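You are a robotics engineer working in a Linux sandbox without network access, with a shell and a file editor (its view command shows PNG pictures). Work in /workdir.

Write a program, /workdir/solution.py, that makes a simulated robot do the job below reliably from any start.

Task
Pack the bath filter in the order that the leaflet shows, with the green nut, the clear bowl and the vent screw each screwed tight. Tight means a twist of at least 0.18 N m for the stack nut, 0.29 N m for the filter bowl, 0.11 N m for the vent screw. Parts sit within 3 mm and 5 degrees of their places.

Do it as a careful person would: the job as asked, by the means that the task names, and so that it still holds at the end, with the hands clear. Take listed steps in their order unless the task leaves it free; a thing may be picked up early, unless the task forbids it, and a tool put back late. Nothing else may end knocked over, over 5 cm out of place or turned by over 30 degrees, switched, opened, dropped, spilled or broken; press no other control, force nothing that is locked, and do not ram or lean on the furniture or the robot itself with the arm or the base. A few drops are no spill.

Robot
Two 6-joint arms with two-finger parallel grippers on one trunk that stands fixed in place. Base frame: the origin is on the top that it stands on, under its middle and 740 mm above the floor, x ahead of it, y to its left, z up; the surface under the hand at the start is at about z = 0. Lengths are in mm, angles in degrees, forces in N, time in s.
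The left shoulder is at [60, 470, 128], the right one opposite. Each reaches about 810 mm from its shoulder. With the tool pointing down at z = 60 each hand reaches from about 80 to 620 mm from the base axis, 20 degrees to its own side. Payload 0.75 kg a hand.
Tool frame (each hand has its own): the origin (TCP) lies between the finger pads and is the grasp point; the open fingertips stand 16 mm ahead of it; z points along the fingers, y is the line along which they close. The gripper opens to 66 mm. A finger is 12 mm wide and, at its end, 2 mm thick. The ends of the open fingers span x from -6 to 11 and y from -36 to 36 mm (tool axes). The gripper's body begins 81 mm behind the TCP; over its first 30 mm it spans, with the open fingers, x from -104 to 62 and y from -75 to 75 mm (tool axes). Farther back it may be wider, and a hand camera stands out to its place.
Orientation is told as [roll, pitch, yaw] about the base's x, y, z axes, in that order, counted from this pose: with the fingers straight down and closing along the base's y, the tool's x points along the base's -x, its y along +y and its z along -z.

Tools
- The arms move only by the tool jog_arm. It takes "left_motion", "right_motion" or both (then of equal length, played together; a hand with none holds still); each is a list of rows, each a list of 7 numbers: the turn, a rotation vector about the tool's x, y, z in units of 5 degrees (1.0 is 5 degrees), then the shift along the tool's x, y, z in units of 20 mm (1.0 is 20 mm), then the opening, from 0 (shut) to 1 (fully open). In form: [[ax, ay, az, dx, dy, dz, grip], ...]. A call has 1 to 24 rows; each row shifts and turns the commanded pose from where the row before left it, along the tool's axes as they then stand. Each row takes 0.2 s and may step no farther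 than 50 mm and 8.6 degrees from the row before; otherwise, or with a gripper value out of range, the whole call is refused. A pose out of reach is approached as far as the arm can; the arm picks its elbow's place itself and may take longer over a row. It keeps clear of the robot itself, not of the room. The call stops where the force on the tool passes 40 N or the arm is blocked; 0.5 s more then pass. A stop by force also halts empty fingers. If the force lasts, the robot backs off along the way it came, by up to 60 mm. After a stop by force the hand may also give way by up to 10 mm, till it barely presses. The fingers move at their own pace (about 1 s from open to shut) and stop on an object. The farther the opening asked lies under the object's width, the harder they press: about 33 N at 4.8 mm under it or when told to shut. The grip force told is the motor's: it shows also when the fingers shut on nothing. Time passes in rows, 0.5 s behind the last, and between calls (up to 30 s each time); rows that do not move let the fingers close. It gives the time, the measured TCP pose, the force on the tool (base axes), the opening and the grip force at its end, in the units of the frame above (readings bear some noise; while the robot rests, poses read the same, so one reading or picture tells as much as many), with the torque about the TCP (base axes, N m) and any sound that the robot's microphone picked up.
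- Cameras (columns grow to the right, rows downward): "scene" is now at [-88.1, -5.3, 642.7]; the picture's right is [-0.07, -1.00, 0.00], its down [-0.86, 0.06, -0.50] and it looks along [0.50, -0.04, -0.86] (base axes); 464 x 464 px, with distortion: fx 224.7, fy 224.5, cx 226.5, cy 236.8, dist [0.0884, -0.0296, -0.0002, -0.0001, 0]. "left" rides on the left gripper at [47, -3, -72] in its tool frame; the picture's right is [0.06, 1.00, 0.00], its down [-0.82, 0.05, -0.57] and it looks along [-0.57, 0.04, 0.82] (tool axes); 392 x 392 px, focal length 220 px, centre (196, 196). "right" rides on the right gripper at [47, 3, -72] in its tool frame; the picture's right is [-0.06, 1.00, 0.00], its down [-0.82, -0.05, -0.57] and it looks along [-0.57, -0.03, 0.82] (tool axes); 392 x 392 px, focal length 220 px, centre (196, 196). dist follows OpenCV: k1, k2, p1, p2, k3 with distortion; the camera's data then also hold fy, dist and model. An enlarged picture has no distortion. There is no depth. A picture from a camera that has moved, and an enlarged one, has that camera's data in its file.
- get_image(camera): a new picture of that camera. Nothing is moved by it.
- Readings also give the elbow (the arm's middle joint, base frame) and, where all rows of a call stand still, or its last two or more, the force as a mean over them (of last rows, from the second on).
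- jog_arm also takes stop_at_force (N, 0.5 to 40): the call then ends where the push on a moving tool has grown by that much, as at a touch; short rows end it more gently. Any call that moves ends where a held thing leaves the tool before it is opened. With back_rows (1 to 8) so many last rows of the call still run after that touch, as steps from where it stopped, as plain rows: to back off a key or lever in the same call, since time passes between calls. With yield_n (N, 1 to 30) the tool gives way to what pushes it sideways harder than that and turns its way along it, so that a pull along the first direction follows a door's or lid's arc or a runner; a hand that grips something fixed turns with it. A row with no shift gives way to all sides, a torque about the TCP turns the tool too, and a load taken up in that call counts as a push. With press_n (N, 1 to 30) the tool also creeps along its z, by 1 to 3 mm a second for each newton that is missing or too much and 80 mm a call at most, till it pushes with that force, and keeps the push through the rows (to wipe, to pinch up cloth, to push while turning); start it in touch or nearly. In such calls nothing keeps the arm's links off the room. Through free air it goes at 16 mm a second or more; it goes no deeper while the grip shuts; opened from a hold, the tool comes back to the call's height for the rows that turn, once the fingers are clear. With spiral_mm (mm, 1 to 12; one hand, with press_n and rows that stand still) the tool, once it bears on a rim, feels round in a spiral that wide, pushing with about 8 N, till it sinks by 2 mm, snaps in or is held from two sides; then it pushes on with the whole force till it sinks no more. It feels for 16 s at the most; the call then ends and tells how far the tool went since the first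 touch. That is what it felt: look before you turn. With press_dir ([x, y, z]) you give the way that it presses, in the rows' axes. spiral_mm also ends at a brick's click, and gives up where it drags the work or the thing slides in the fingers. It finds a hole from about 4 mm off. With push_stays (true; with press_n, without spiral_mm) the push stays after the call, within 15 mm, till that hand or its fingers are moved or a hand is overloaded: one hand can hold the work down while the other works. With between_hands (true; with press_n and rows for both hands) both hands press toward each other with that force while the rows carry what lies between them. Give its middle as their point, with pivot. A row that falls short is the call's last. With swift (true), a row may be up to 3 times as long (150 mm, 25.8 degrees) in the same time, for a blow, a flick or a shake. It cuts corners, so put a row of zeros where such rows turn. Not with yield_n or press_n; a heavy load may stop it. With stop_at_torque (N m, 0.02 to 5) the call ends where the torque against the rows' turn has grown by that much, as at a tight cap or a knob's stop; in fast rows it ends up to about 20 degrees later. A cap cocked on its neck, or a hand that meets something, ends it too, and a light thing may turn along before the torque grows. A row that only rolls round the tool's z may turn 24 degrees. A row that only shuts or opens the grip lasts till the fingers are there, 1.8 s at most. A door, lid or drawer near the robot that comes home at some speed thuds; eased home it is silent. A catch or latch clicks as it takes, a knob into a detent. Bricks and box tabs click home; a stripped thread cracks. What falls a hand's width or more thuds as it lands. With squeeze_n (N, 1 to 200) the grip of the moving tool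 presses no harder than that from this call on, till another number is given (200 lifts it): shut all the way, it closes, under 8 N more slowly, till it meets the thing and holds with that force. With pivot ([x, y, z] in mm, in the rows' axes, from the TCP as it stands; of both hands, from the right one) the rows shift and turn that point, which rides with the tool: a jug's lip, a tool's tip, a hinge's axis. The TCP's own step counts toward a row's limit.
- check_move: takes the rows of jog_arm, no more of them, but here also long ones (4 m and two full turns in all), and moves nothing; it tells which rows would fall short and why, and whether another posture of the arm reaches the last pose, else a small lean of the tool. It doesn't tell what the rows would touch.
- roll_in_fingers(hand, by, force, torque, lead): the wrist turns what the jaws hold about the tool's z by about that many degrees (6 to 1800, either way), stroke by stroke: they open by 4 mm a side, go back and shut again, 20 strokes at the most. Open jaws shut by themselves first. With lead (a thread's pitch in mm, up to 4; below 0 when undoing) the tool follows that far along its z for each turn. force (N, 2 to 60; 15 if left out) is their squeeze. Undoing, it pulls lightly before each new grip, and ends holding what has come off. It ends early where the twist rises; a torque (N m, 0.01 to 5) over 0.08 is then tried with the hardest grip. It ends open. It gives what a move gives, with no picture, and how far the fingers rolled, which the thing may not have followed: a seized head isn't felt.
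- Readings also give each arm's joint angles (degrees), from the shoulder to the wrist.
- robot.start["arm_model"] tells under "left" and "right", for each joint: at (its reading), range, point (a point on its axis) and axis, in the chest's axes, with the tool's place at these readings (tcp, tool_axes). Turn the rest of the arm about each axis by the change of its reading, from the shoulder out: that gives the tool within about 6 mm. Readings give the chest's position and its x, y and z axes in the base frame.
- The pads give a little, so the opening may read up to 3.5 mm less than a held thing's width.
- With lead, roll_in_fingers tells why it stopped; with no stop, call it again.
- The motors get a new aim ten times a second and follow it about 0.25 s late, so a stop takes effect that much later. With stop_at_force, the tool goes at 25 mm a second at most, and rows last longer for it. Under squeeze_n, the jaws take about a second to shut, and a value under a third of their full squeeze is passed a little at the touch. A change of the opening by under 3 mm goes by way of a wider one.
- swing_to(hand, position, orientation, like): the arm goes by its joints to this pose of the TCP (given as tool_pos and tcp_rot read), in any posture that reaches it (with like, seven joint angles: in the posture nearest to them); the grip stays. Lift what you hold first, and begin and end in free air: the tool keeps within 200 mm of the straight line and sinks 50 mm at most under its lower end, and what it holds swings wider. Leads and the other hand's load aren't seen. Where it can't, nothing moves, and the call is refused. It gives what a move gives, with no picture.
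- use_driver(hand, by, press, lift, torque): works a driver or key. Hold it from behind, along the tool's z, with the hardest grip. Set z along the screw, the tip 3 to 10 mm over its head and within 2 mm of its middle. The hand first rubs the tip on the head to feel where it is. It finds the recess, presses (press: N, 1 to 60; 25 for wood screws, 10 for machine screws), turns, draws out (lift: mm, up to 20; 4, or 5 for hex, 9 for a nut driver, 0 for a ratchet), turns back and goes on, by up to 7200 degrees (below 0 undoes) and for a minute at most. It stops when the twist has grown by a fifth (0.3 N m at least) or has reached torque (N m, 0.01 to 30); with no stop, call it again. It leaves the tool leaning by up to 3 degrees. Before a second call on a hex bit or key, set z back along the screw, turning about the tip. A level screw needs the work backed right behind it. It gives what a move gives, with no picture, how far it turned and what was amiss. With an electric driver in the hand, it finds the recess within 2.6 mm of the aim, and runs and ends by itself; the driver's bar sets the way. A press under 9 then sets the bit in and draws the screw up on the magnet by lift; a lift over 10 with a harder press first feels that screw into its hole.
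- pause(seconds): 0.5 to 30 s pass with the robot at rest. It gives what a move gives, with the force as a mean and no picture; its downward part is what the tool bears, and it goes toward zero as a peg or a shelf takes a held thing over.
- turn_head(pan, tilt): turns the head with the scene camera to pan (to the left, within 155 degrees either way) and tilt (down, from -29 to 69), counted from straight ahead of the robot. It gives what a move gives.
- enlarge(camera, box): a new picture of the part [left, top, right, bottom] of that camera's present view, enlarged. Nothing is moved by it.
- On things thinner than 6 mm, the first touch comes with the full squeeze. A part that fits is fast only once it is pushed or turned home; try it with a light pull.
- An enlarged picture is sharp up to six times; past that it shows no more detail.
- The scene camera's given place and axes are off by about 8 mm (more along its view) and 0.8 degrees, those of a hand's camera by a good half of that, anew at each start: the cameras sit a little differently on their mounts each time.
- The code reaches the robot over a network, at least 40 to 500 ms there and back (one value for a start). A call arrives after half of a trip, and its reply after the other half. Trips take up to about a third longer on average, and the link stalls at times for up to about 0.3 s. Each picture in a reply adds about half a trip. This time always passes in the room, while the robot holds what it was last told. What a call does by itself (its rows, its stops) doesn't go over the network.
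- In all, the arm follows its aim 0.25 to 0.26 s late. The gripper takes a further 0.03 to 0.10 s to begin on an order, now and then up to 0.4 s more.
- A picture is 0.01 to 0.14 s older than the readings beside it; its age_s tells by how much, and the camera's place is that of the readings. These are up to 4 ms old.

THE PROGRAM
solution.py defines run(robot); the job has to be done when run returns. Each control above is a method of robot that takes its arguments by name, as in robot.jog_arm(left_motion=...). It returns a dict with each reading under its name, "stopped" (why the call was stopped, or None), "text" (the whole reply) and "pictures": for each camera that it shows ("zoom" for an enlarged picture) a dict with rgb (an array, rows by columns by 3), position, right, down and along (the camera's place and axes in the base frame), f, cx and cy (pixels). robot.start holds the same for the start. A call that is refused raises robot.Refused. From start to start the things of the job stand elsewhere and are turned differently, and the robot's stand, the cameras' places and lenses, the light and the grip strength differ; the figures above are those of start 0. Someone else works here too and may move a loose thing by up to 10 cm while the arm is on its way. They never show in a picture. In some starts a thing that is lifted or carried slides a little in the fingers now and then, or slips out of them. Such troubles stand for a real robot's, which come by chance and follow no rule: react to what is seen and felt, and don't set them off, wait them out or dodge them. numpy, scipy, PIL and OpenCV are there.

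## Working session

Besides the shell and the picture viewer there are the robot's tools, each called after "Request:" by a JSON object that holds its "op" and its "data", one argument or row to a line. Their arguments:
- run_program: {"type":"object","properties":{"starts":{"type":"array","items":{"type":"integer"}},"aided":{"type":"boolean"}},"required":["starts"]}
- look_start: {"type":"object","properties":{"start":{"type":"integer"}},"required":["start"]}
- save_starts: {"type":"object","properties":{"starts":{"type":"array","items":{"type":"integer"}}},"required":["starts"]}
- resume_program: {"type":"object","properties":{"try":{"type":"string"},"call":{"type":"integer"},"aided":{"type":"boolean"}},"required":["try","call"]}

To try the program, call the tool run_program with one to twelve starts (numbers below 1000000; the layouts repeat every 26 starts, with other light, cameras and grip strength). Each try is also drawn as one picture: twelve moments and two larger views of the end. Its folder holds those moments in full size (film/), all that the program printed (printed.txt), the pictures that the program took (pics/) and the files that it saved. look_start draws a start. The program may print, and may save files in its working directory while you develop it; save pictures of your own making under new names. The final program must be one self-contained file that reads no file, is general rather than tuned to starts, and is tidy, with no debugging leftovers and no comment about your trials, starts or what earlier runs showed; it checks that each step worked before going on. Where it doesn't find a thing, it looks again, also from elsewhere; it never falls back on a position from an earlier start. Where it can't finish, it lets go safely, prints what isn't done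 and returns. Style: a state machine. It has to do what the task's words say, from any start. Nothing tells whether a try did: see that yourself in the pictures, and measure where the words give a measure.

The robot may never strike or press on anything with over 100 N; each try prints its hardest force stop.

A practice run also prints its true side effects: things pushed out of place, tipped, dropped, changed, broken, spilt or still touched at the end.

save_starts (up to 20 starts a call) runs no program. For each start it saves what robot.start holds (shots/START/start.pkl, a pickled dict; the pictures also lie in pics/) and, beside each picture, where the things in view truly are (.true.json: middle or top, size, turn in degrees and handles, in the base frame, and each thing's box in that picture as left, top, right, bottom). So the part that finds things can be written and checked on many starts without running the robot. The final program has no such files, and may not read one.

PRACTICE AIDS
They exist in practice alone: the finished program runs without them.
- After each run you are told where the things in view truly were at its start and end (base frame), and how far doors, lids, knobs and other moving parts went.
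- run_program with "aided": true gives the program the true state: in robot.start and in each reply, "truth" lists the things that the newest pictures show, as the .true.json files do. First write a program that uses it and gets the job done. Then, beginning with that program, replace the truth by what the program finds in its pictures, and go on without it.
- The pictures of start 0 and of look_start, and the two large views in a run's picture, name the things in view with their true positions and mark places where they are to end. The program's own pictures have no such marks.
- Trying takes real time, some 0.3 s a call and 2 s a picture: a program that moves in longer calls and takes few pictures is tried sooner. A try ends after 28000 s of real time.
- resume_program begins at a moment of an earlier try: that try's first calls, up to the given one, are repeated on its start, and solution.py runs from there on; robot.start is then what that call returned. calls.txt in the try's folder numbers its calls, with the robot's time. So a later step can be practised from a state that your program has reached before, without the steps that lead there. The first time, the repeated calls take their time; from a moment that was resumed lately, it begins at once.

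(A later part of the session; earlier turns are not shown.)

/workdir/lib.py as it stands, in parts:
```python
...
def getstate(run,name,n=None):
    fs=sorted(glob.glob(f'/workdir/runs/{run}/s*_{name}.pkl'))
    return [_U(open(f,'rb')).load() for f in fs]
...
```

```bash
cd /workdir && cat src/f_plan.py src/g_job.py devrun.py
```

```text
# ---------------------------------------------------------------------------- planning

STACK = ("grid disc", "felt pad", "grid disc", "carbon pad", "grid disc", "felt pad",
         "grid disc", "carbon pad", "grid disc", "felt pad", "press disc")
LEAFLET_ORDER = ("seal ring", *STACK, "stack nut", "filter bowl", "vent screw")

# A hand that leans this much lets the rod pass between its finger rail and its bracket.
THREADING_LEAN = 24.0
HOVER_GAP = 32.0
LOOK_HEIGHT = 45.0


@dataclass
class Hold:
    """How a hand holds an upright part: the tool's axes at heading 0, and the part's middle in the tool frame."""
    arm: Arm
    part: Part
    attitude: np.ndarray
    seat: np.ndarray
    opening: float

    def pose(self, centre, heading):
        axes = about_z(heading) @ self.attitude
        return centre - axes @ self.seat, axes

    def joints(self, centre, heading):
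        return self.arm.model.joints_for(*self.pose(centre, heading))

    def part_pose(self):
        """Where the held part is now, and its axes."""
        p, axes = self.arm.pose
        return p + axes @ self.seat, axes @ self.attitude.T

    def correct(self, fit):
        """Takes over how a picture shows the part lying in the fingers."""
        p, axes = self.arm.pose
        self.seat = (fit.centre - p) @ axes
        tilted = self.attitude @ axes.T @ fit.axes[:, 2]
        self.attitude = turn(np.cross(tilted, UP) / np.sinc(angle_between(tilted, UP) / 180) * 180 / np.pi) @ self.attitude

    def load(self):
        """Points of the held part in the tool frame."""
        shape = self.part.shape
        heights = np.linspace(-shape.half, shape.half, int(shape.half / 8) + 2)
        return self.seat + np.vstack([circle(shape.radius, z, 12).points for z in heights]) @ self.attitude


def fingertip_hold(arm, part, lean, spin=0.0, gap=6.0):
    """The hold in which the fingertips reach down the part's side almost to its lower edge."""
    axes = leaning(0, lean, spin)
    corners = np.array([[-6, 0, FINGERTIP], [8.4, 0, FINGERTIP + 0.5]]) @ axes.T
    lowest = corners[:, 2].min()
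    pinch = axes @ [2.0, 0, FINGERTIP - 2]
    depth = {"filter bowl": 32.0, "vent screw": 13.0}.get(part.kind, 2 * part.shape.half - 1.0)
    if part.kind == "seal ring" and part.centre[2] > 8:
        depth = 5.0
    if part.kind == "filter bowl":
        pinch = axes @ [1.0, 0, FINGERTIP - 10]
    middle = at_height(pinch, lowest + depth - part.shape.half)
    return Hold(arm, part, axes, middle @ axes, min(2 * (part.shape.radius + gap), FULL_OPENING))


def headings_about(hand, point, step=10):
    """Headings, beginning with the one in which the arm stretches to the point."""
    return [(outward(hand, point) + side * off, off) for off in range(0, 181, step) for side in ((1, -1) if off % 180 else (1,))]


def best_heading(world, hold, centre, heights, enough):
    """The heading that leaves most room with the part's middle at these heights over `centre`."""
    best = -np.inf, None
    for heading, off in headings_about(hold.arm.hand, centre):
        bonus = -off / 60
        if best[0] >= enough + bonus:
            break
        joints = [hold.joints(centre + height * UP, heading) for height in heights]
        if all(in_range(q) for q in joints):
            room = min(world.arm_clearance(hold.arm, q, hold.opening, but=hold.part) for q in joints)
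            if min(room, enough) + bonus > best[0]:
                best = min(room, enough) + bonus, heading
    return best


def best_grasp(world, holds):
    """Of these holds, the one that leaves most room for picking its part up: room, heading, hold."""
    options = [(*best_heading(world, hold, hold.part.centre, (0, 20, LOOK_HEIGHT), 8), hold) for hold in holds]
    return max(options, key=lambda option: option[0], default=(-np.inf, None, None))


def free_spots(world, part, near):
    """Places on the bench with room all round for this part, the nearest first."""
    grid = np.stack(np.meshgrid(np.arange(110, 470, 15.0), np.arange(-350, 220, 15.0), [part.shape.half]), -1).reshape(-1, 3)
    room = np.minimum(world.distances(at_height(grid, -99), but=part) - part.shape.radius, 45)
    order = np.argsort(norm(grid - near) - 8 * room)
    return [grid[k] for k in order if room[k] > 10 and norm(grid[k] - part.centre) > 25]


def within_reach(hand, p, axes):
    """Joint angles for a read pose, drawn in toward the shoulder as far as the arm's reach demands."""
    inward = unit(at_height(SHOULDER[hand] - p, 0))
    for pull in range(0, 400, 10):
        q = inverse(hand, p + pull * inward, axes)
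        if q[2] >= JOINT_RANGE[0, 2]:
            break
    return np.clip(q, *JOINT_RANGE)


def route(world, arm, goal, opening, hold=None):
    """Stations on a free way to these joint angles: straight if that is clear, else over the top."""
    options = {"load": hold.load(), "but": hold.part} if hold else {}

    def room(stations):
        least = np.inf
        for a, b in zip([arm.q, *stations], stations):
            for q in np.linspace(a, b, int(np.abs(b - a).max() / 2.5) + 2):
                way = min(norm(forward(arm.hand, q)[0] - end) for end in ends)
                wanted = min(tight + 0.3 * way, 28.0)
                least = min(least, world.arm_clearance(arm, q, opening, **options) - wanted)
                if least <= best[0]:
                    return least
        return least

    def raised(q, height, pull):
        p, axes = forward(arm.hand, q)
        return within_reach(arm.hand, at_height(p, max(p[2], height)) + pull * unit(at_height(SHOULDER[arm.hand] - p, 0)), axes)

    ends = [forward(arm.hand, q)[0] for q in (arm.q, goal)]
    tight = min(world.arm_clearance(arm, q, opening, **options) for q in (arm.q, goal)) - 2
    ways = [[goal]]
    for height in (110, 205, 250, 310):
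        ways += [[raised(arm.q, height, 0), raised(goal, height, 0), goal],
                 [raised(arm.q, height, 0), raised((arm.q + goal) / 2, height, 90), raised(goal, height, 0), goal]]
    best = -np.inf, None
    for way in ways:
        best = max(best, (room(way), way), key=lambda option: option[0])
        if best[0] >= 0:
            break
    return best[1]


# ---------------------------------------------------------------------------- the job


class Cameras:
    """Takes pictures and places them by the calibration."""

    def __init__(self, robot, arms):
        self.robot, self.arms = robot, arms
        self.models = {"scene": SceneModel(), **{hand: arm.model for hand, arm in arms.items()}}
        self.bench = dict.fromkeys(self.models, np.full(3, 140.0))

    def placed(self, picture, camera):
        view = View(picture, camera, self.arms.get(camera))
        self.models[camera].place(view)
        return view

    def picture(self, camera):
        reply = self.robot.get_image(camera=camera)
        view = self.placed(reply["pictures"][camera], camera)
        if view.joints is not None:
            self.arms[camera].q = view.joints
        colour = view.bench_colour()
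        if colour is not None:
            self.bench[camera] = colour
        view.balance(self.bench[camera])
        return view

    def closer(self, view, point, radius):
        """An enlarged picture of what lies within `radius` of the point in that view."""
        half = int(np.clip(radius * view.pixels_per_mm(point), view.size / 12, view.size / 2))
        u, v = np.clip(view.project(point), half, view.size - half).astype(int).tolist()
        reply = self.robot.enlarge(camera=view.camera, box=[u - half, v - half, u + half, v + half])
        zoom = self.placed(reply["pictures"]["zoom"], view.camera)
        if zoom.joints is not None:
            zoom.joints = view.joints
            self.models[view.camera].place(zoom)
            zoom.axes = view.axes @ view.told[1].T @ zoom.told[1]
        zoom.balance(view.bench_colour_in(zoom))
        return zoom


# Where the right hand looks from, counted from the head: x, y, z, lean, and the x, y that its camera turns to.
SURVEY = ((-30, -260, 225, 10, -250, -150), (10, -140, 215, -5, -100, 0), (-60, -170, 215, 20, 0, 0),
          (-170, -170, 235, -12, 0, -230), (-220, -90, 215, 8, 100, 0), (-130, -60, 215, 0, 0, 0),
          (-160, 20, 215, 25, 0, 0), (0, -30, 225, 22, -200, 0))


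class Job:
    """The state machine. Each state is a method that returns the next one."""

    def __init__(self, robot):
        self.robot = robot
        self.arms = {hand: Arm(robot, hand) for hand in HANDS}
        self.cameras = Cameras(robot, self.arms)
        self.world = None
        self.step = self.tries = 0
        self.hold = None
        self.heading = None
        self.busy = None

    @property
    def kind(self):
        return LEAFLET_ORDER[self.step]

    def park(self, arm):
        goal = arm.model.joints_for(np.array([280, SHOULDER[arm.hand][1], 320]), leaning(0, 0))
        arm.sweep(route(self.world, arm, goal, arm.opening) if self.world else [goal])

    def travel(self, arm, goal, opening, hold=None):
        if self.busy not in (None, arm):
            self.park(self.busy)
        self.busy = arm
        return arm.sweep(route(self.world, arm, goal, opening, hold))

    def overview(self, pan):
        self.robot.turn_head(pan=pan, tilt=56)
        whole = self.cameras.picture("scene")
        return whole, [self.cameras.closer(whole, np.array([x, y, 0.0]), 190) for x in (430, 150) for y in (130, -110, -350)]

    def look_around(self, arm, head):
        side = 1 if arm.hand == "right" else -1
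        views = []
        for x, y, z, lean, look_x, look_y in SURVEY:
            p = head + [x, side * y, z]
            heading = outward(arm.hand, p)
            spin = (heading - bearing([look_x - x, side * (look_y - y)]) + 180) % 360 - 180
            arm.sweep([within_reach(arm.hand, p, leaning(heading, lean, np.clip(spin, -150, 150)))])
            views.append(self.cameras.picture(arm.hand))
        self.park(arm)
        return views

    def survey(self):
        for arm in self.arms.values():
            self.park(arm)
        whole, views = self.overview(-15)
        head = find_head(views)
        for arm in self.arms.values():
            views += self.look_around(arm, at_height(head.centre, 0))
        parts, misfit = calibrate(self.cameras.models, views)
        self.cameras.models["scene"].place(whole)
        head = find_head(views)
        head = fit_outline(views, "rod", at_height(head.centre, 0), head.axes, 2.0, (2, 2, 0), yaw=1.0, by_colour=False)
        self.world = World(head, leaflet_blocks(whole))
        bowl = find_bowl(views)
        self.world.parts = parts + ([Part("filter bowl", at_height(bowl.centre, BOWL.middle))] if bowl else [])
        for part in parts:
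            part.sightings = []
        self.world.map_clutter(views)
        self.log("misfit", misfit, "head", head.centre, head.support, [(p.kind[:4], p.centre[:2].round()) for p in self.world.parts])
        return self.choose

    def seat_height(self):
        if self.kind == "seal ring":
            return BOX_TOP + 1.6 + SHAPES[self.kind].half
        return BOSS_TOP + 8 * (self.step - 1) + SHAPES[self.kind].half

    def hover(self, part):
        return self.world.head.centre + (ROD_TOP + HOVER_GAP + part.shape.half) * UP

    def working_holds(self, part):
        """The holds in which this part can be put in its place."""
        lean = THREADING_LEAN if self.step < 12 else 8
        holds = [fingertip_hold(arm, part, lean) for arm in sorted(self.arms.values(), key=lambda arm: arm is not self.busy)]
        return [hold for hold in holds if in_range(hold.joints(self.hover(part), outward(hold.arm.hand, self.hover(part))))]

    def miss(self, goal):
        return goal - self.hold.part_pose()[0]

    def bring(self, goal, step=8.0):
        return self.hold.arm.move(*self.hold.pose(goal, self.heading), step=step)

    def centre_on(self, goal, tolerance):
        for _ in range(3):
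            miss = self.miss(goal)[:2]
            self.log("  centre", self.miss(goal) @ about_z(self.heading))
            if norm(miss) < tolerance:
                break
            self.hold.arm.nudge(0.85 * miss)

    def sink_to(self, goal):
        for _ in range(4):
            miss = self.miss(goal)
            self.log("  sink", miss @ about_z(self.heading))
            if miss[2] > -1.0:
                break
            self.hold.arm.nudge(0.9 * miss, rows=int(-miss[2] / 2) + 1, learn=0.15)

    def holding(self):
        return abs(self.hold.arm.opening - 2 * self.hold.part.shape.radius + 2.5) < 5

    def choose(self):
        self.tries += 1
        if self.tries > 8:
            return None
        parts = [part for part in self.world.parts if part.kind == self.kind]
        if not parts:
            return self.search
        room, self.heading, self.hold = best_grasp(self.world, [hold for part in parts for hold in self.working_holds(part)])
        self.aside = room < 2
        if self.aside:
            others = [fingertip_hold(arm, part, lean, spin, 5) for lean, spin in ((24, 0), (10, 0), (0, 0), (20, 180), (15, 90), (15, -90))
                      for part in parts for arm in self.arms.values()]
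            room, self.heading, self.hold = best_grasp(self.world, others)
        self.log("choose", self.kind, self.hold.arm.hand, self.hold.part.centre, room, self.heading, self.aside)
        return self.approach if room > 0 else None

    def search(self):
        if self.busy:
            self.park(self.busy)
            self.busy = None
        whole, views = self.overview(-15)
        for view in views:
            self.world.notice(view)
        self.log("search", [(p.kind[:4], p.centre[:2].round()) for p in self.world.parts], view=whole)
        return self.choose

    def approach(self):
        hold, arm, part = self.hold, self.hold.arm, self.hold.part
        arm.grip = hold.opening / FULL_OPENING
        planned = part.centre
        self.travel(arm, hold.joints(planned + LOOK_HEIGHT * UP, self.heading), hold.opening)
        view = self.cameras.picture(arm.hand)
        known = len(self.world.parts)
        self.world.notice(view, around=planned, within=90)
        fit = fit_outline([view], part.kind, part.centre, spread=(6, 6, 3))
        self.log("look", fit and (fit.centre - planned, fit.visible, fit.support), [(p.kind, p.centre) for p in self.world.parts[known:]], view=view, fit=fit)
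        if not fit or fit.support < 0.45:
            self.world.parts.remove(part)
            return self.choose if any(p.kind == part.kind for p in self.world.parts[known - 1:]) else self.search
        part.centre = on_level(view.eye, fit.centre, part.centre[2])
        return self.grasp if norm(part.centre - planned) < 4 and len(self.world.parts) == known else self.choose

    def grasp(self):
        hold, arm, part = self.hold, self.hold.arm, self.hold.part
        self.bring(part.centre + (2 * part.shape.half + 4) * UP)
        view = self.cameras.picture(arm.hand)
        fit = fit_outline([view], part.kind, part.centre, reach=2.5, spread=(3, 3, 1.5), by_colour=False)
        self.log("rod", fit and (fit.centre - part.centre, fit.visible, fit.support), view=view, fit=fit)
        if not fit or fit.support < 0.5:
            return self.back_off
        part.centre = on_level(view.eye, fit.centre, part.centre[2])
        self.sink_to(part.centre)
        self.centre_on(part.centre, 1.2)
        if self.miss(part.centre)[2] < -3:
            return self.back_off
        arm.set_opening(0)
        self.log("shut", arm.opening, self.miss(part.centre))
        if not self.holding():
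            return self.back_off
        reply = self.bring(part.centre + LOOK_HEIGHT * UP, 12)
        self.world.parts.remove(part)
        if reply["stopped"] or not self.holding():
            self.log("LOST on lifting", arm.opening, reply["stopped"])
            return self.back_off
        return self.set_aside if self.aside else self.carry

    def back_off(self):
        arm = self.hold.arm
        arm.set_opening(self.hold.opening)
        arm.move(arm.pose[0] + 30 * UP)
        return self.choose if self.hold.part in self.world.parts else self.search

    def set_aside(self):
        hold, arm, part = self.hold, self.hold.arm, self.hold.part
        for spot in free_spots(self.world, part, self.world.head.centre - [120, 0, 0])[:30]:
            spot = at_height(spot, part.shape.middle if part.kind != "seal ring" else part.shape.half)
            room, heading = best_heading(self.world, hold, spot, (0, 20, LOOK_HEIGHT), 8)
            if room > 4 and best_grasp(self.world, self.working_holds(Part(part.kind, spot)))[0] > 4:
                break
        else:
            return None
        self.heading = heading
        self.log("aside", spot, heading)
        reply = self.travel(arm, hold.joints(spot + LOOK_HEIGHT * UP, heading), arm.opening, hold)
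        if reply["stopped"] or not self.holding():
            self.log("LOST on the way aside", arm.opening, reply["stopped"])
            return self.back_off
        self.bring(spot + 9 * UP)
        self.sink_to(spot)
        part.centre = spot
        self.world.parts.append(part)
        return self.back_off

    def carry(self):
        hold, arm = self.hold, self.hold.arm
        self.heading = outward(arm.hand, self.hover(hold.part))
        reply = self.travel(arm, hold.joints(self.hover(hold.part), self.heading), arm.opening, hold)
        if reply["stopped"] or not self.holding():
            self.log("LOST on the way", arm.opening, reply["stopped"], arm.pose[0])
            return self.back_off
        return self.align

    def align(self):
        hold, arm, head = self.hold, self.hold.arm, self.world.head
        view = self.cameras.picture(arm.hand)
        centre, axes = hold.part_pose()
        zoom = self.cameras.closer(view, centre - 12 * UP, 45)
        fit = fit_held(zoom, hold.part.kind, centre, axes)
        rod = fit_outline([zoom], "rod", head.centre, head.axes, 2.0, (2, 2, 0.5), by_colour=False)
        self.log("held", arm.opening, fit and ((fit.centre - centre) @ about_z(self.heading), fit.tilt, fit.visible, fit.support))
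        self.log("rod", rod and ((rod.centre - head.centre) @ about_z(self.heading), rod.visible, rod.support), view=zoom, fit=[rod, fit])
        if not fit or fit.support < 0.55:
            return None
        hold.correct(fit)
        self.axis = rod.centre if rod and rod.support > 0.4 else head.centre
        return self.thread if self.step < 12 else None

    def thread(self):
        hold, arm = self.hold, self.hold.arm
        tip = self.axis + (ROD_TOP + hold.part.shape.half) * UP
        seat = at_height(self.axis, self.seat_height())
        if self.kind == "seal ring":
            tip = at_height(tip, BOSS_TOP + 2)
        self.bring(tip + 9 * UP)
        self.sink_to(tip + 3.5 * UP)
        self.centre_on(tip, 0.6)
        arm.nudge(self.miss(tip - 9 * UP), rows=6, learn=0)
        self.log("entered", self.miss(tip - 9 * UP) @ about_z(self.heading))
        if self.miss(tip)[2] < 4:
            self.log("BLOCKED", view=self.cameras.picture(arm.hand))
            reply = arm.send([[0, 0, 0, 0, 0, 0, 0]] * 2, press_n=6, spiral_mm=4, press_dir=(-UP @ arm.pose[1]).tolist())
            arm.command = None
            self.log(reply["stopped"], reply["text"][:300], self.miss(tip), view=self.cameras.picture(arm.hand))
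            if self.miss(tip)[2] < 4:
                return None
        if self.miss(seat)[2] < -14:
            self.bring(seat + 6 * UP, 7)
        self.sink_to(seat)
        return self.release

    def release(self):
        hold, arm = self.hold, self.hold.arm
        arm.set_opening(hold.opening)
        p, axes = arm.pose
        arm.move(p - 45 * axes[:, 2])
        view = self.cameras.picture(arm.hand)
        expected = at_height(self.world.head.centre, self.seat_height())
        fit = fit_outline([view], self.kind, expected, spread=(1, 1, 3))
        self.log("placed", fit and (fit.centre - expected, fit.visible, fit.support), view=view, fit=fit)
        arm.move(at_height(arm.pose[0] - 25 * axes[:, 2], max(arm.pose[0][2] + 25, 120)))
        self.world.filter = [Block(self.world.head.centre, ROD_TOP + 1, ROD_RADIUS),
                             Block(self.world.head.centre, self.seat_height() + hold.part.shape.half, 21)]
        self.step += 1
        self.tries = 0
        return self.choose


# ---- development harness
import pickle, os, traceback
np.set_printoptions(suppress=True, precision=2, linewidth=200)
class Counting:
    def __init__(s, robot): s._r = robot; s.n = 0; s.start = robot.start; s.Refused = robot.Refused; s.last = robot.start
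    def __getattr__(s, k):
        f = getattr(s._r, k)
        def call(**kw):
            s.n += 1
            s.last = f(**kw)
            return s.last
        return call
def _fmt(x):
    if isinstance(x, (float, np.floating)): return '%.2f' % x
    if isinstance(x, (tuple, list)): return '(' + ', '.join(map(_fmt, x)) + ')'
    return str(x)
def _log(self, *a, view=None, fit=None):
    tag = ''
    if view is not None:
        _log.k += 1; tag = ' [v%d]' % _log.k
        im = cv2.resize(np.clip(view.rgb, 0, 255).astype(np.uint8), None, fx=2, fy=2, interpolation=cv2.INTER_CUBIC)
        for f in (fit if isinstance(fit, list) else [fit]):
            if f:
                o = (rims if a[0] == 'rod' else part_outline)(f.kind, (view.eye - f.centre) @ f.axes); P = f.centre + o.points @ f.axes.T
                for u in np.clip(view.project(P[view.shows(P, -1)]), -99, 999) * 2 - .5: cv2.circle(im, tuple(np.int32(u * 16)), 14, (255, 0, 0), -1, cv2.LINE_AA, 4)
        cv2.putText(im, '%d %s' % (_log.k, a[0]), (5, 25), 0, 0.8, (255, 255, 0), 2)
        cv2.imwrite('v%03d.jpg' % _log.k, im[..., ::-1])
        d = dict(view.__dict__); d['rgb'] = view.rgb.astype(np.uint8); d['colour'] = None; d['cues'] = {}; d['masks'] = {}
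        pickle.dump((d, [f and dict(f.__dict__) for f in (fit if isinstance(fit, list) else [fit])]), open('v%03d.pkl' % _log.k, 'wb'))
    with open('log.txt', 'a') as f: f.write('%4d %6.1f ' % (self.robot.n, self.robot.last.get('clock', 0)) + ' '.join(map(_fmt, a)) + tag + '\n')
_log.k = 0
Job.log = _log
class _P(pickle.Pickler):
    def persistent_id(s, o):
        if isinstance(o, Counting): return 'robot'
        if isinstance(o, type) and o.__name__ in globals() and globals()[o.__name__] is o and o.__module__ == Job.__module__: return 'class:' + o.__name__
class _U(pickle.Unpickler):
    def persistent_load(s, k): return s.robot if k == 'robot' else globals()[k[6:]]
def run(robot):
    robot = Counting(robot)
    if RESUME:
        u = _U(open(RESUME, 'rb')); u.robot = robot
        job, name, robot.n = u.load()
        state = getattr(job, STATE or name)
    else:
        job = Job(robot); state = job.survey
    while state:
        job.log('==', state.__name__, job.step)
        _P(open('s%04d_%s.pkl' % (robot.n, state.__name__), 'wb')).dump((job, state.__name__, robot.n))
        try: state = state()
        except Exception:
            job.log(traceback.format_exc()); print(traceback.format_exc()[-600:]); break
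    print('ended at step', job.step)
RESUME = STATE = None
```

```bash
cd /workdir && cat lib.py vv.py; ls runs | tail -30; ls runs/020_start0 | head -80; cut -c1-220 runs/020_start0/log.txt | tail -50
```

```text
import sys,time,pickle,glob,os
os.environ['OMP_NUM_THREADS']='1';os.environ['OPENBLAS_NUM_THREADS']='1'
exec(compile(''.join(open(f).read() for f in sorted(glob.glob('/workdir/src/[a-z]_*.py'))),'/workdir/solution.py','exec'))
from PIL import Image
np.set_printoptions(suppress=True,linewidth=180,precision=2)
STARTS=[0,1,2,3,4,5,7,8,9,10,11,12]
class FakeRobot:
    def __init__(s,start): s.start=start
def getlog(s):
    L=pickle.load(open(glob.glob(f'/workdir/runs/01[3-5]_start{s}')[0]+'/log.pkl','rb'))
    arms={h:Arm(FakeRobot(L['start']),h) for h in HANDS}
    models={'scene':SceneModel(),**{h:a.model for h,a in arms.items()}};last={}
    def mk(c,P,own=True):
        v=View(P,c,arms.get(c));models[c].place(v)
        if own:
            col=v.bench_colour();v.balance(col if col is not None else last[c].bench);last[c]=v
        else: v.balance(last[c].bench_colour_in(v))
        return v
    S=mk('scene',L['scene'])
    views=[mk(c,P,c!='scene') for c,P in L['views']];near=[(mk(c,P),mk(c,Z,False)) for c,P,Z in L['near']]
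    return L,models,S,views,near
def draw(v,lines,K=3,c=None,half=None,gain=1.2):
    im=cv2.resize(np.clip(v.rgb*gain,0,255).astype(np.uint8),None,fx=K,fy=K,interpolation=cv2.INTER_CUBIC)
    for L in lines:
        for u in np.clip(v.project(np.array(L,float)),-99,999)*K-.5: cv2.circle(im,tuple(np.int32(u*16)),12,(255,0,0),-1,cv2.LINE_AA,4)
    if c is not None:
        half=np.array(half)*np.ones(2,int);u=np.clip(v.project(np.array(c,float))*K,half,v.size*K-half).astype(int);im=im[u[1]-half[1]:u[1]+half[1],u[0]-half[0]:u[0]+half[0]]
    return im
def tile(ims,cols,path='/workdir/v/a.png'):
    h=max(i.shape[0] for i in ims);w=max(i.shape[1] for i in ims);out=np.zeros((h*-(-len(ims)//cols),w*cols,3),np.uint8)
    for k,i in enumerate(ims): out[k//cols*h:k//cols*h+i.shape[0],k%cols*w:k%cols*w+i.shape[1]]=i
    Image.fromarray(out).save(path)
def getcal(s):
    L,models,S,views,near=getlog(s)
    for k,v in pickle.load(open(f'/workdir/v/cal{s}.pkl','rb')).items(): models[k].values=v
    for v in [S]+views+[x for n in near for x in n]: models[v.camera].place(v)
    return L,models,S,views,near
def getview(run,k):
    d,fits=pickle.load(open(f'/workdir/runs/{run}/v{k:03d}.pkl','rb'))
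    v=View.__new__(View);v.__dict__.update(d);v.rgb=v.rgb.astype(np.float32);v.balance(v.bench)
    return v,[f and Fit(**f) for f in fits]
class _U(pickle.Unpickler):
    def persistent_load(s,k):
        if k=='robot': return None
        return globals()[k[6:]]
def getstate(run,name,n=None):
    fs=sorted(glob.glob(f'/workdir/runs/{run}/s*_{name}.pkl'))
    return [_U(open(f,'rb')).load() for f in fs]
def logged(run,tag):
    import re
    return [(int(l.split()[0]),int(re.search(r'\[v(\d+)\]',l).group(1))) for l in open(f'/workdir/runs/{run}/log.txt') if len(l.split())>2 and l.split()[2]==tag and '[v' in l]
import sys,cv2,numpy as np
# usage: vv.py cols size run:k,k,k ...
cols,size=int(sys.argv[1]),int(sys.argv[2]);ims=[]
for a in sys.argv[3:]:
    r,ks=a.split(':');r=r if '_' in r else r
    for k in ks.split(','):
        im=cv2.imread(f'/workdir/runs/{r}/v{int(k):03d}.jpg');ims.append(cv2.resize(im,(size,size),interpolation=cv2.INTER_AREA))
out=np.zeros((size*-(-len(ims)//cols),size*cols,3),np.uint8)
for k,i in enumerate(ims): out[k//cols*size:k//cols*size+size,k%cols*size:k%cols*size+size]=i
cv2.imwrite('/workdir/v/a.png',out)
009_start9
010_start9
011_start9
012_start1
013_start0
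013_start1
013_start10
013_start11
013_start12
013_start2
013_start3
013_start4
013_start5
013_start7
013_start8
013_start9
014_start0
014_start2
015_start0
016_start0
017_start0
018_start0
019_start0
019_start2
020_start0
020_start1
020_start3
020_start4
020_start5
020_start6
calls.txt
film
film.png
log.txt
pics
printed.txt
s0000_survey.pkl
s0050_approach.pkl
s0050_choose.pkl
s0052_grasp.pkl
s0057_carry.pkl
s0058_align.pkl
s0060_thread.pkl
s0077_release.pkl
s0081_approach.pkl
s0081_choose.pkl
s0083_grasp.pkl
s0089_carry.pkl
s0090_align.pkl
s0092_thread.pkl
s0100_release.pkl
s0104_approach.pkl
s0104_choose.pkl
s0106_grasp.pkl
s0112_carry.pkl
s0113_align.pkl
s0115_thread.pkl
s0125_release.pkl
s0129_approach.pkl
s0129_choose.pkl
s0131_grasp.pkl
s0137_carry.pkl
s0138_align.pkl
s0140_thread.pkl
s0150_release.pkl
s0154_approach.pkl
s0154_choose.pkl
s0157_grasp.pkl
s0166_back_off.pkl
s0168_approach.pkl
s0168_choose.pkl
s0170_approach.pkl
s0170_choose.pkl
s0172_grasp.pkl
s0178_back_off.pkl
s0180_approach.pkl
s0180_choose.pkl
s0183_approach.pkl
s0183_choose.pkl
s0185_grasp.pkl
s0194_back_off.pkl
s0196_approach.pkl
s0196_choose.pkl
s0198_approach.pkl
s0198_choose.pkl
solution.py
v001.jpg
v001.pkl
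v002.jpg
v002.pkl
v003.jpg
v003.pkl
v004.jpg
v004.pkl
v005.jpg
v005.pkl
v006.jpg
v006.pkl
v007.jpg
v007.pkl
v008.jpg
v008.pkl
v009.jpg
v009.pkl
v010.jpg
v010.pkl
v011.jpg
v011.pkl
v012.jpg
v012.pkl
 177  271.4   sink [12.59  0.53  4.85]
 177  271.4   centre [12.59  0.53  4.85]
 178  272.2   centre [-0.19 -0.74 -5.54]
 178  272.2 == back_off 4
 180  274.3 == choose 4
 180  274.3 choose carbon pad right [ 209.48 -263.77    4.  ] 8.00 54.07 False
 180  274.3 == approach 4
 183    0.0 look ([ 9.51 13.3   7.48], 1.00, 0.85) () [v24]
 183    0.0 == choose 4
 183    0.0 choose carbon pad right [ 223.17 -244.73    4.  ] 8.00 54.08 False
 183    0.0 == approach 4
 185    0.0 look ([-4.09 -5.08  5.9 ], 1.00, 0.88) () [v25]
 185    0.0 == grasp 4
 187    0.0 rod ([-4.14 -5.89  5.45], 1.00, 0.61) [v26]
 187    0.0   sink [ -1.24  -1.84 -11.61]
 188  287.3   sink [-1.22 -2.95 -7.4 ]
 189  288.4   sink [-0.26 -0.32 -8.28]
 191  290.9   sink [12.23 -7.31 -4.68]
 192  292.1   centre [ 1.42 -0.27 -8.95]
 193  292.9   centre [ 0.22 -1.23 -9.55]
 194  293.7   centre [ -0.25   0.45 -10.01]
 194  293.7 == back_off 4
 196  295.2 == choose 4
 196  295.2 choose carbon pad right [ 221.09 -247.63    4.  ] 8.00 54.08 False
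 196  295.2 == approach 4
 198    0.0 look ([-15.16 -12.61   0.18], 0.94, 1.00) () [v27]
 198    0.0 == choose 4
 198    0.0 choose carbon pad right [ 206.06 -260.      4.  ] 8.00 55.18 False
 198    0.0 == approach 4
 199  300.0 Traceback (most recent call last):
  File "solution.py", line 1565, in run
    try: state = state()
                 ~~~~~^^
  File "solution.py", line 1389, in approach
    self.travel(arm, hold.joints(planned + LOOK_HEIGHT * UP, self.heading), hold.opening)
    ~~~~~~~~~~~^^^^^^^^^^^^^^^^^^^^^^^^^^^^^^^^^^^^^^^^^^^^^^^^^^^^^^^^^^^^^^^^^^^^^^^^^^
  File "solution.py", line 1281, in travel
    return arm.sweep(route(self.world, arm, goal, opening, hold))
           ~~~~~~~~~^^^^^^^^^^^^^^^^^^^^^^^^^^^^^^^^^^^^^^^^^^^^^
  File "solution.py", line 1064, in sweep
    return self.follow(np.array([np.interp(pace / pace[-1] * marks[-1], marks, column) for column in stations.T]).T)
           ~~~~~~~~~~~^^^^^^^^^^^^^^^^^^^^^^^^^^^^^^^^^^^^^^^^^^^^^^^^^^^^^^^^^^^^^^^^^^^^^^^^^^^^^^^^^^^^^^^^^^^^^^
  File "solution.py", line 1026, in follow
    rows += self.rows_to(*forward(self.hand, self.lead(q, sense)))
            ~~~~~~~~~~~~^^^^^^^^^^^^^^^^^^^^^^^^^^^^^^^^^^^^^^^^^^
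  File "solution.py", line 1004, in rows_to
    p0, axes0 = self.command
    ^^^^^^^^^
TypeError: cannot unpack non-iterable NoneType object
```

```bash
cd /workdir && cut -c1-200 runs/020_start0/log.txt | sed -n '/== choose 4/,$p' | head -32; sed -n 150,200p runs/020_start0/calls.txt | cut -c1-200; cat runs/020_start0/printed.txt | tail -5; python vv.py 4 450 020_start0:18,19,20,21,22,24,25,26
```

```text
 154  241.6 == choose 4
 154  241.6 choose carbon pad right [ 195.55 -249.12    4.  ] 8.00 58.46 False
 154  241.6 == approach 4
 157    0.0 look ([ 0.71  0.34 -0.51], 1.00, 1.00) () [v19]
 157    0.0 == grasp 4
 159    0.0 rod ([ 0.42  0.5  -0.68], 1.00, 0.95) [v20]
 159    0.0   sink [ -1.27   0.16 -11.66]
 160  253.6   sink [-0.32 -0.38 -3.2 ]
 161  254.6   sink [-1.18 -2.04 -1.6 ]
 162  255.4   sink [-0.35 -0.76 -1.33]
 163  256.1   centre [11.1  -1.1   6.35]
 164  257.1   centre [ 1.24 -1.55  0.58]
 165  257.8   centre [-0.34 -0.73  0.05]
 166  259.2 shut 0.00 [-1.11 -0.88 -0.56]
 166  259.2 == back_off 4
 168  262.0 == choose 4
 168  262.0 choose carbon pad right [ 196.09 -249.21    4.  ] 8.00 58.35 False
 168  262.0 == approach 4
 170    0.0 look ([ 13.66 -13.98  -0.3 ], 1.00, 1.00) () [v21]
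 170    0.0 == choose 4
 170    0.0 choose carbon pad right [ 209.58 -263.34    4.  ] 8.00 54.10 False
 170    0.0 == approach 4
 172    0.0 look ([ 0.24  0.05 -0.27], 1.00, 1.00) () [v22]
 172    0.0 == grasp 4
 174    0.0 rod ([ 0.29  0.36 -0.8 ], 1.00, 0.98) [v23]
 174    0.0   sink [ -1.26  -0.81 -12.04]
 175  269.3   sink [-0.32 -0.87 -4.05]
 176  270.5   sink [ 0.45 -2.42 -1.63]
 177  271.4   sink [12.59  0.53  4.85]
 177  271.4   centre [12.59  0.53  4.85]
 178  272.2   centre [-0.19 -0.74 -5.54]
 178  272.2 == back_off 4
150 237.2 s jog_arm
151 239.0 s jog_arm
152 240.3 s jog_arm
153 240.4 s get_image
154 241.6 s jog_arm
155 245.8 s jog_arm
156 250.0 s jog_arm
157 250.1 s get_image
158 251.7 s jog_arm
159 251.8 s get_image
160 253.6 s jog_arm
161 254.6 s jog_arm
162 255.4 s jog_arm
163 256.1 s jog_arm
164 257.1 s jog_arm
165 257.8 s jog_arm
166 259.2 s jog_arm
167 260.7 s jog_arm
168 262.0 s jog_arm
169 264.0 s jog_arm
170 264.0 s get_image
171 265.5 s jog_arm
172 265.6 s get_image
173 267.2 s jog_arm
174 267.3 s get_image
175 269.3 s jog_arm
176 270.5 s jog_arm
177 271.4 s jog_arm
178 272.2 s jog_arm
179 272.9 s jog_arm
180 274.3 s jog_arm
181 279.9 s jog_arm
182 282.1 s jog_arm
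183 282.1 s get_image
184 283.8 s jog_arm
185 283.8 s get_image
186 285.4 s jog_arm
187 285.5 s get_image
188 287.3 s jog_arm
189 288.4 s jog_arm
190 289.2 s swing_to
191 290.9 s jog_arm
192 292.1 s jog_arm
193 292.9 s jog_arm
194 293.7 s jog_arm
195 294.4 s jog_arm
196 295.2 s jog_arm
197 296.7 s jog_arm
198 296.8 s get_image
199 300.0 s swing_to
    p0, axes0 = self.command
    ^^^^^^^^^
TypeError: cannot unpack non-iterable NoneType object

ended at step 4
```

View /workdir/v/a.png

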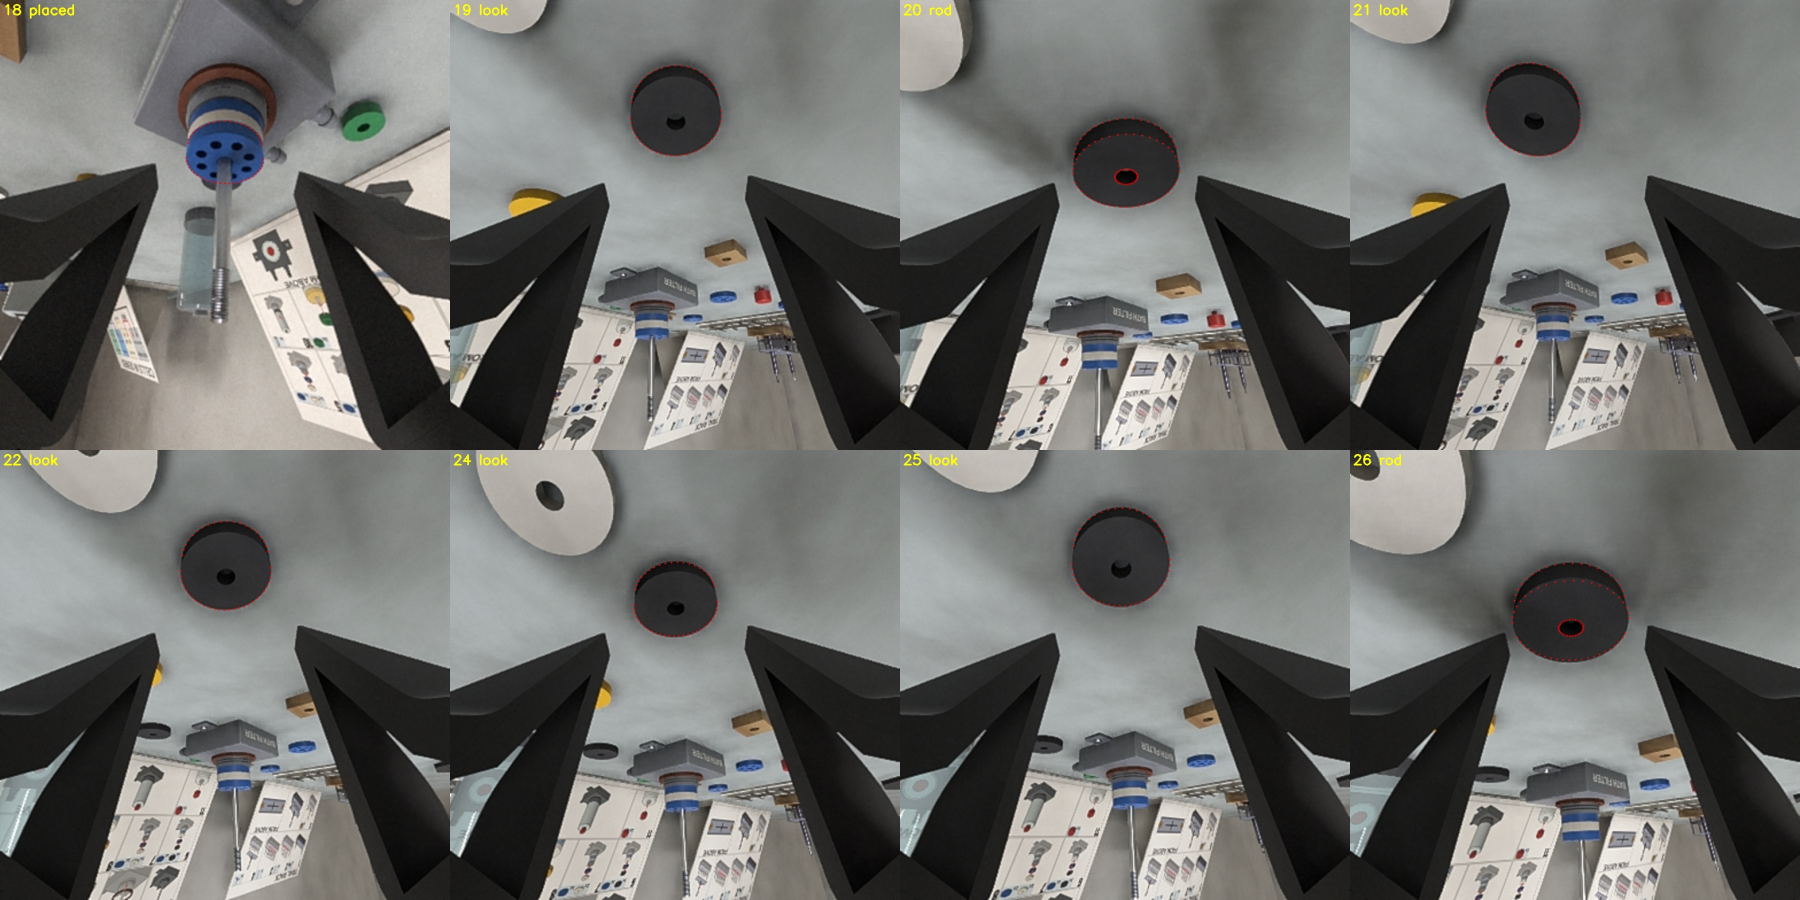

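```bash
cd /workdir && cat > t12.py <<'E'
exec(open('lib.py').read())
for j,n,k in getstate('020_start0','grasp'):
    a=j.hold.arm;print(k,a.hand,a.q, j.hold.part.kind)
E
python t12.py; for s in 3; do grep -v -e '  sink' -e '  centre' runs/020_start$s/log.txt | cut -c1-170 | head -70; done
```

```text
52 left [-35.34  32.34  75.98 -19.65  57.43  52.35] seal ring
83 left [-76.04  23.42  93.05   0.71  40.01  -3.07] grid disc
106 left [-47.28  21.22  96.65   0.84  38.69  -3.2 ] felt pad
131 left [-45.02   7.67 117.22   0.93  32.39  -3.01] grid disc
157 right [ 56.31 -22.29 149.58   2.25  30.8   -5.63] carbon pad
172 right [ 52.01 -23.28 150.56   2.34  30.94  -5.44] carbon pad
185 right [ 51.86 -18.53 146.78   4.51  29.5   -7.76] carbon pad
   0    0.0 == survey 0
  50   98.1 misfit 0.42 head [314.23   0.71   0.  ] 0.71 ((seal, [425. 151.]), (grid, [174.  55.]), (grid, [308. 133.]), (grid, [ 352. -107.]), (grid, [272. 226.]), (grid
  50   98.1 == choose 0
  50   98.1 choose seal ring left [424.63 151.3   13.8 ] 7.33 -81.16 False
  50   98.1 == approach 0
  52    0.0 look ([-1.05  1.04  0.4 ], 1.00, 0.80) () [v1]
  52    0.0 == grasp 0
  54    0.0 rod ([-0.33  0.59  0.43], 1.00, 0.82) [v2]
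  58  121.0 shut 55.10 [-0.29 -0.32  0.31]
  59  122.4 == carry 0
  60  126.5 == align 0
  62    0.0 held 55.10 ([ 2.12 -0.39  2.09], 0.85, 1.00, 0.83)
  62    0.0 rod ([-0.32 -0.35  0.15], 0.64, 0.65) [v3]
  62    0.0 == thread 0
  71  139.6 entered [-1.28 -0.73 -6.91]
  72    0.0 BLOCKED [v4]
  74    0.0 stopped in row 2 (left hand): it sank and bears again, or is held from two sides; the commanded pose is now the measured one clock: 151.8
left_tool_pos: [313.0, 6.0, 53.5]
left_tcp_rot: [-1.5, -29.9, -61.6]
left_contact_force: [0.0, -0.6, 2.4]
left_mean force: [-0.6, 2.46, 10.24]
left_moment: [-0.2, -0.13, 0.0]
left_width: 55.1
left_grip_force: 31.1
left_joint angles: [60.6, 23.0, 0.0, 98.0, 4.1, 29.3, -4.5]
left_elbow: [ [-0.47 -0.68  6.41] [v5]
  79  158.6 == release 0
  82    0.0 placed ([-1.06  1.93  1.25], 1.00, 0.48) [v6]
  83  163.9 == choose 1
  83  163.9 choose grid disc left [173.76  55.29   4.  ] 8.00 -74.66 False
  83  163.9 == approach 1
  85    0.0 look ([ 0.11  0.31 -2.03], 1.00, 0.94) () [v7]
  85    0.0 == grasp 1
  87    0.0 rod ([ 0.46 -0.92 -1.73], 1.00, 0.70) [v8]
  90  172.7 shut 40.70 [ 0.25  0.37 -0.63]
  91  174.2 == carry 1
  92  177.4 == align 1
  94    0.0 held 40.70 ([ 0.42 -0.39 -1.38], 4.88, 1.00, 0.93)
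  94    0.0 rod ([-0.73 -0.23  0.12], 0.50, 0.61) [v9]
  94    0.0 == thread 1
  99  184.4 entered [ 0.16  0.18 -0.92]
 104  191.6 == release 1
 107    0.0 placed ([-0.38  0.37 -0.18], 1.00, 0.88) [v10]
 108  195.7 == choose 2
 108  195.7 choose felt pad left [ 230.2  -120.48    4.  ] 8.00 -73.92 False
 108  195.7 == approach 2
 110    0.0 look ([-0.37  1.79 -0.14], 1.00, 1.00) () [v11]
 110    0.0 == grasp 2
 112    0.0 rod ([-0.06  0.12  0.01], 1.00, 0.68) [v12]
 117  208.7 shut 40.30 [-0.19  1.3  -0.52]
 118  210.2 == carry 2
 119  214.6 == align 2
 121    0.0 held 40.30 ([-0.38 -0.33 -0.61], 1.93, 1.00, 0.90)
 121    0.0 rod ([-0.29 -0.47 -0.24], 0.54, 0.64) [v13]
 121    0.0 == thread 2
 128  223.1 entered [-1.48  0.3  -9.88]
 129    0.0 BLOCKED [v14]
 131    0.0 stopped in row 2 (left hand): it sank and bears again, or is held from two sides; the commanded pose is now the measured one clock: 232.9
left_tool_pos: [312.8, -0.6, 165.0]
left_tcp_rot: [-1.3, -29.5, -62.5]
left_contact_force: [2.4, -4.1, 2.4]
left_mean force: [-1.4, 1.3, 10.82]
left_moment: [0.19, 0.05, -0.03]
left_width: 40.3
left_grip_force: 31.2
left_joint angles: [61.0, 16.5, 0.0, 85.0, 2.7, 49.2, -3.1]
left_elbow: [-1.13  2.86  4.72] [v15]
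 141  262.0 == release 2
 144    0.0 placed None [v16]
 145  267.3 == choose 3
```

```bash
cd /workdir && sed -n '/== thread 2/,/== choose 3/p' runs/020_start3/log.txt | grep -v '^left_' | cut -c1-170;  python vv.py 4 450 020_start3:4,5,6,13,14,15,16,10
```

```text
 121    0.0 == thread 2
 122  216.5   sink [-0.64  0.39 -4.75]
 123  217.8   sink [-0.25 -0.69 -1.25]
 124  218.6   sink [-0.25 -0.69 -0.85]
 124  218.6   centre [-0.25 -0.69 -4.35]
 125  219.5   centre [-0.21 -0.82 -4.35]
 126  220.4   centre [ 0.25 -0.73 -4.25]
 128  223.1 entered [-1.48  0.3  -9.88]
 129    0.0 BLOCKED [v14]
 131    0.0 stopped in row 2 (left hand): it sank and bears again, or is held from two sides; the commanded pose is now the measured one clock: 232.9
 133  236.2   sink [ -6.83   0.01 -88.39]
 136  247.4   sink [ -6.71   1.7  -47.63]
 137  252.9   sink [-10.57   2.72 -41.59]
 139  257.4   sink [ 12.14  -1.85 -28.15]
 141  262.0 == release 2
 144    0.0 placed None [v16]
 145  267.3 == choose 3
```

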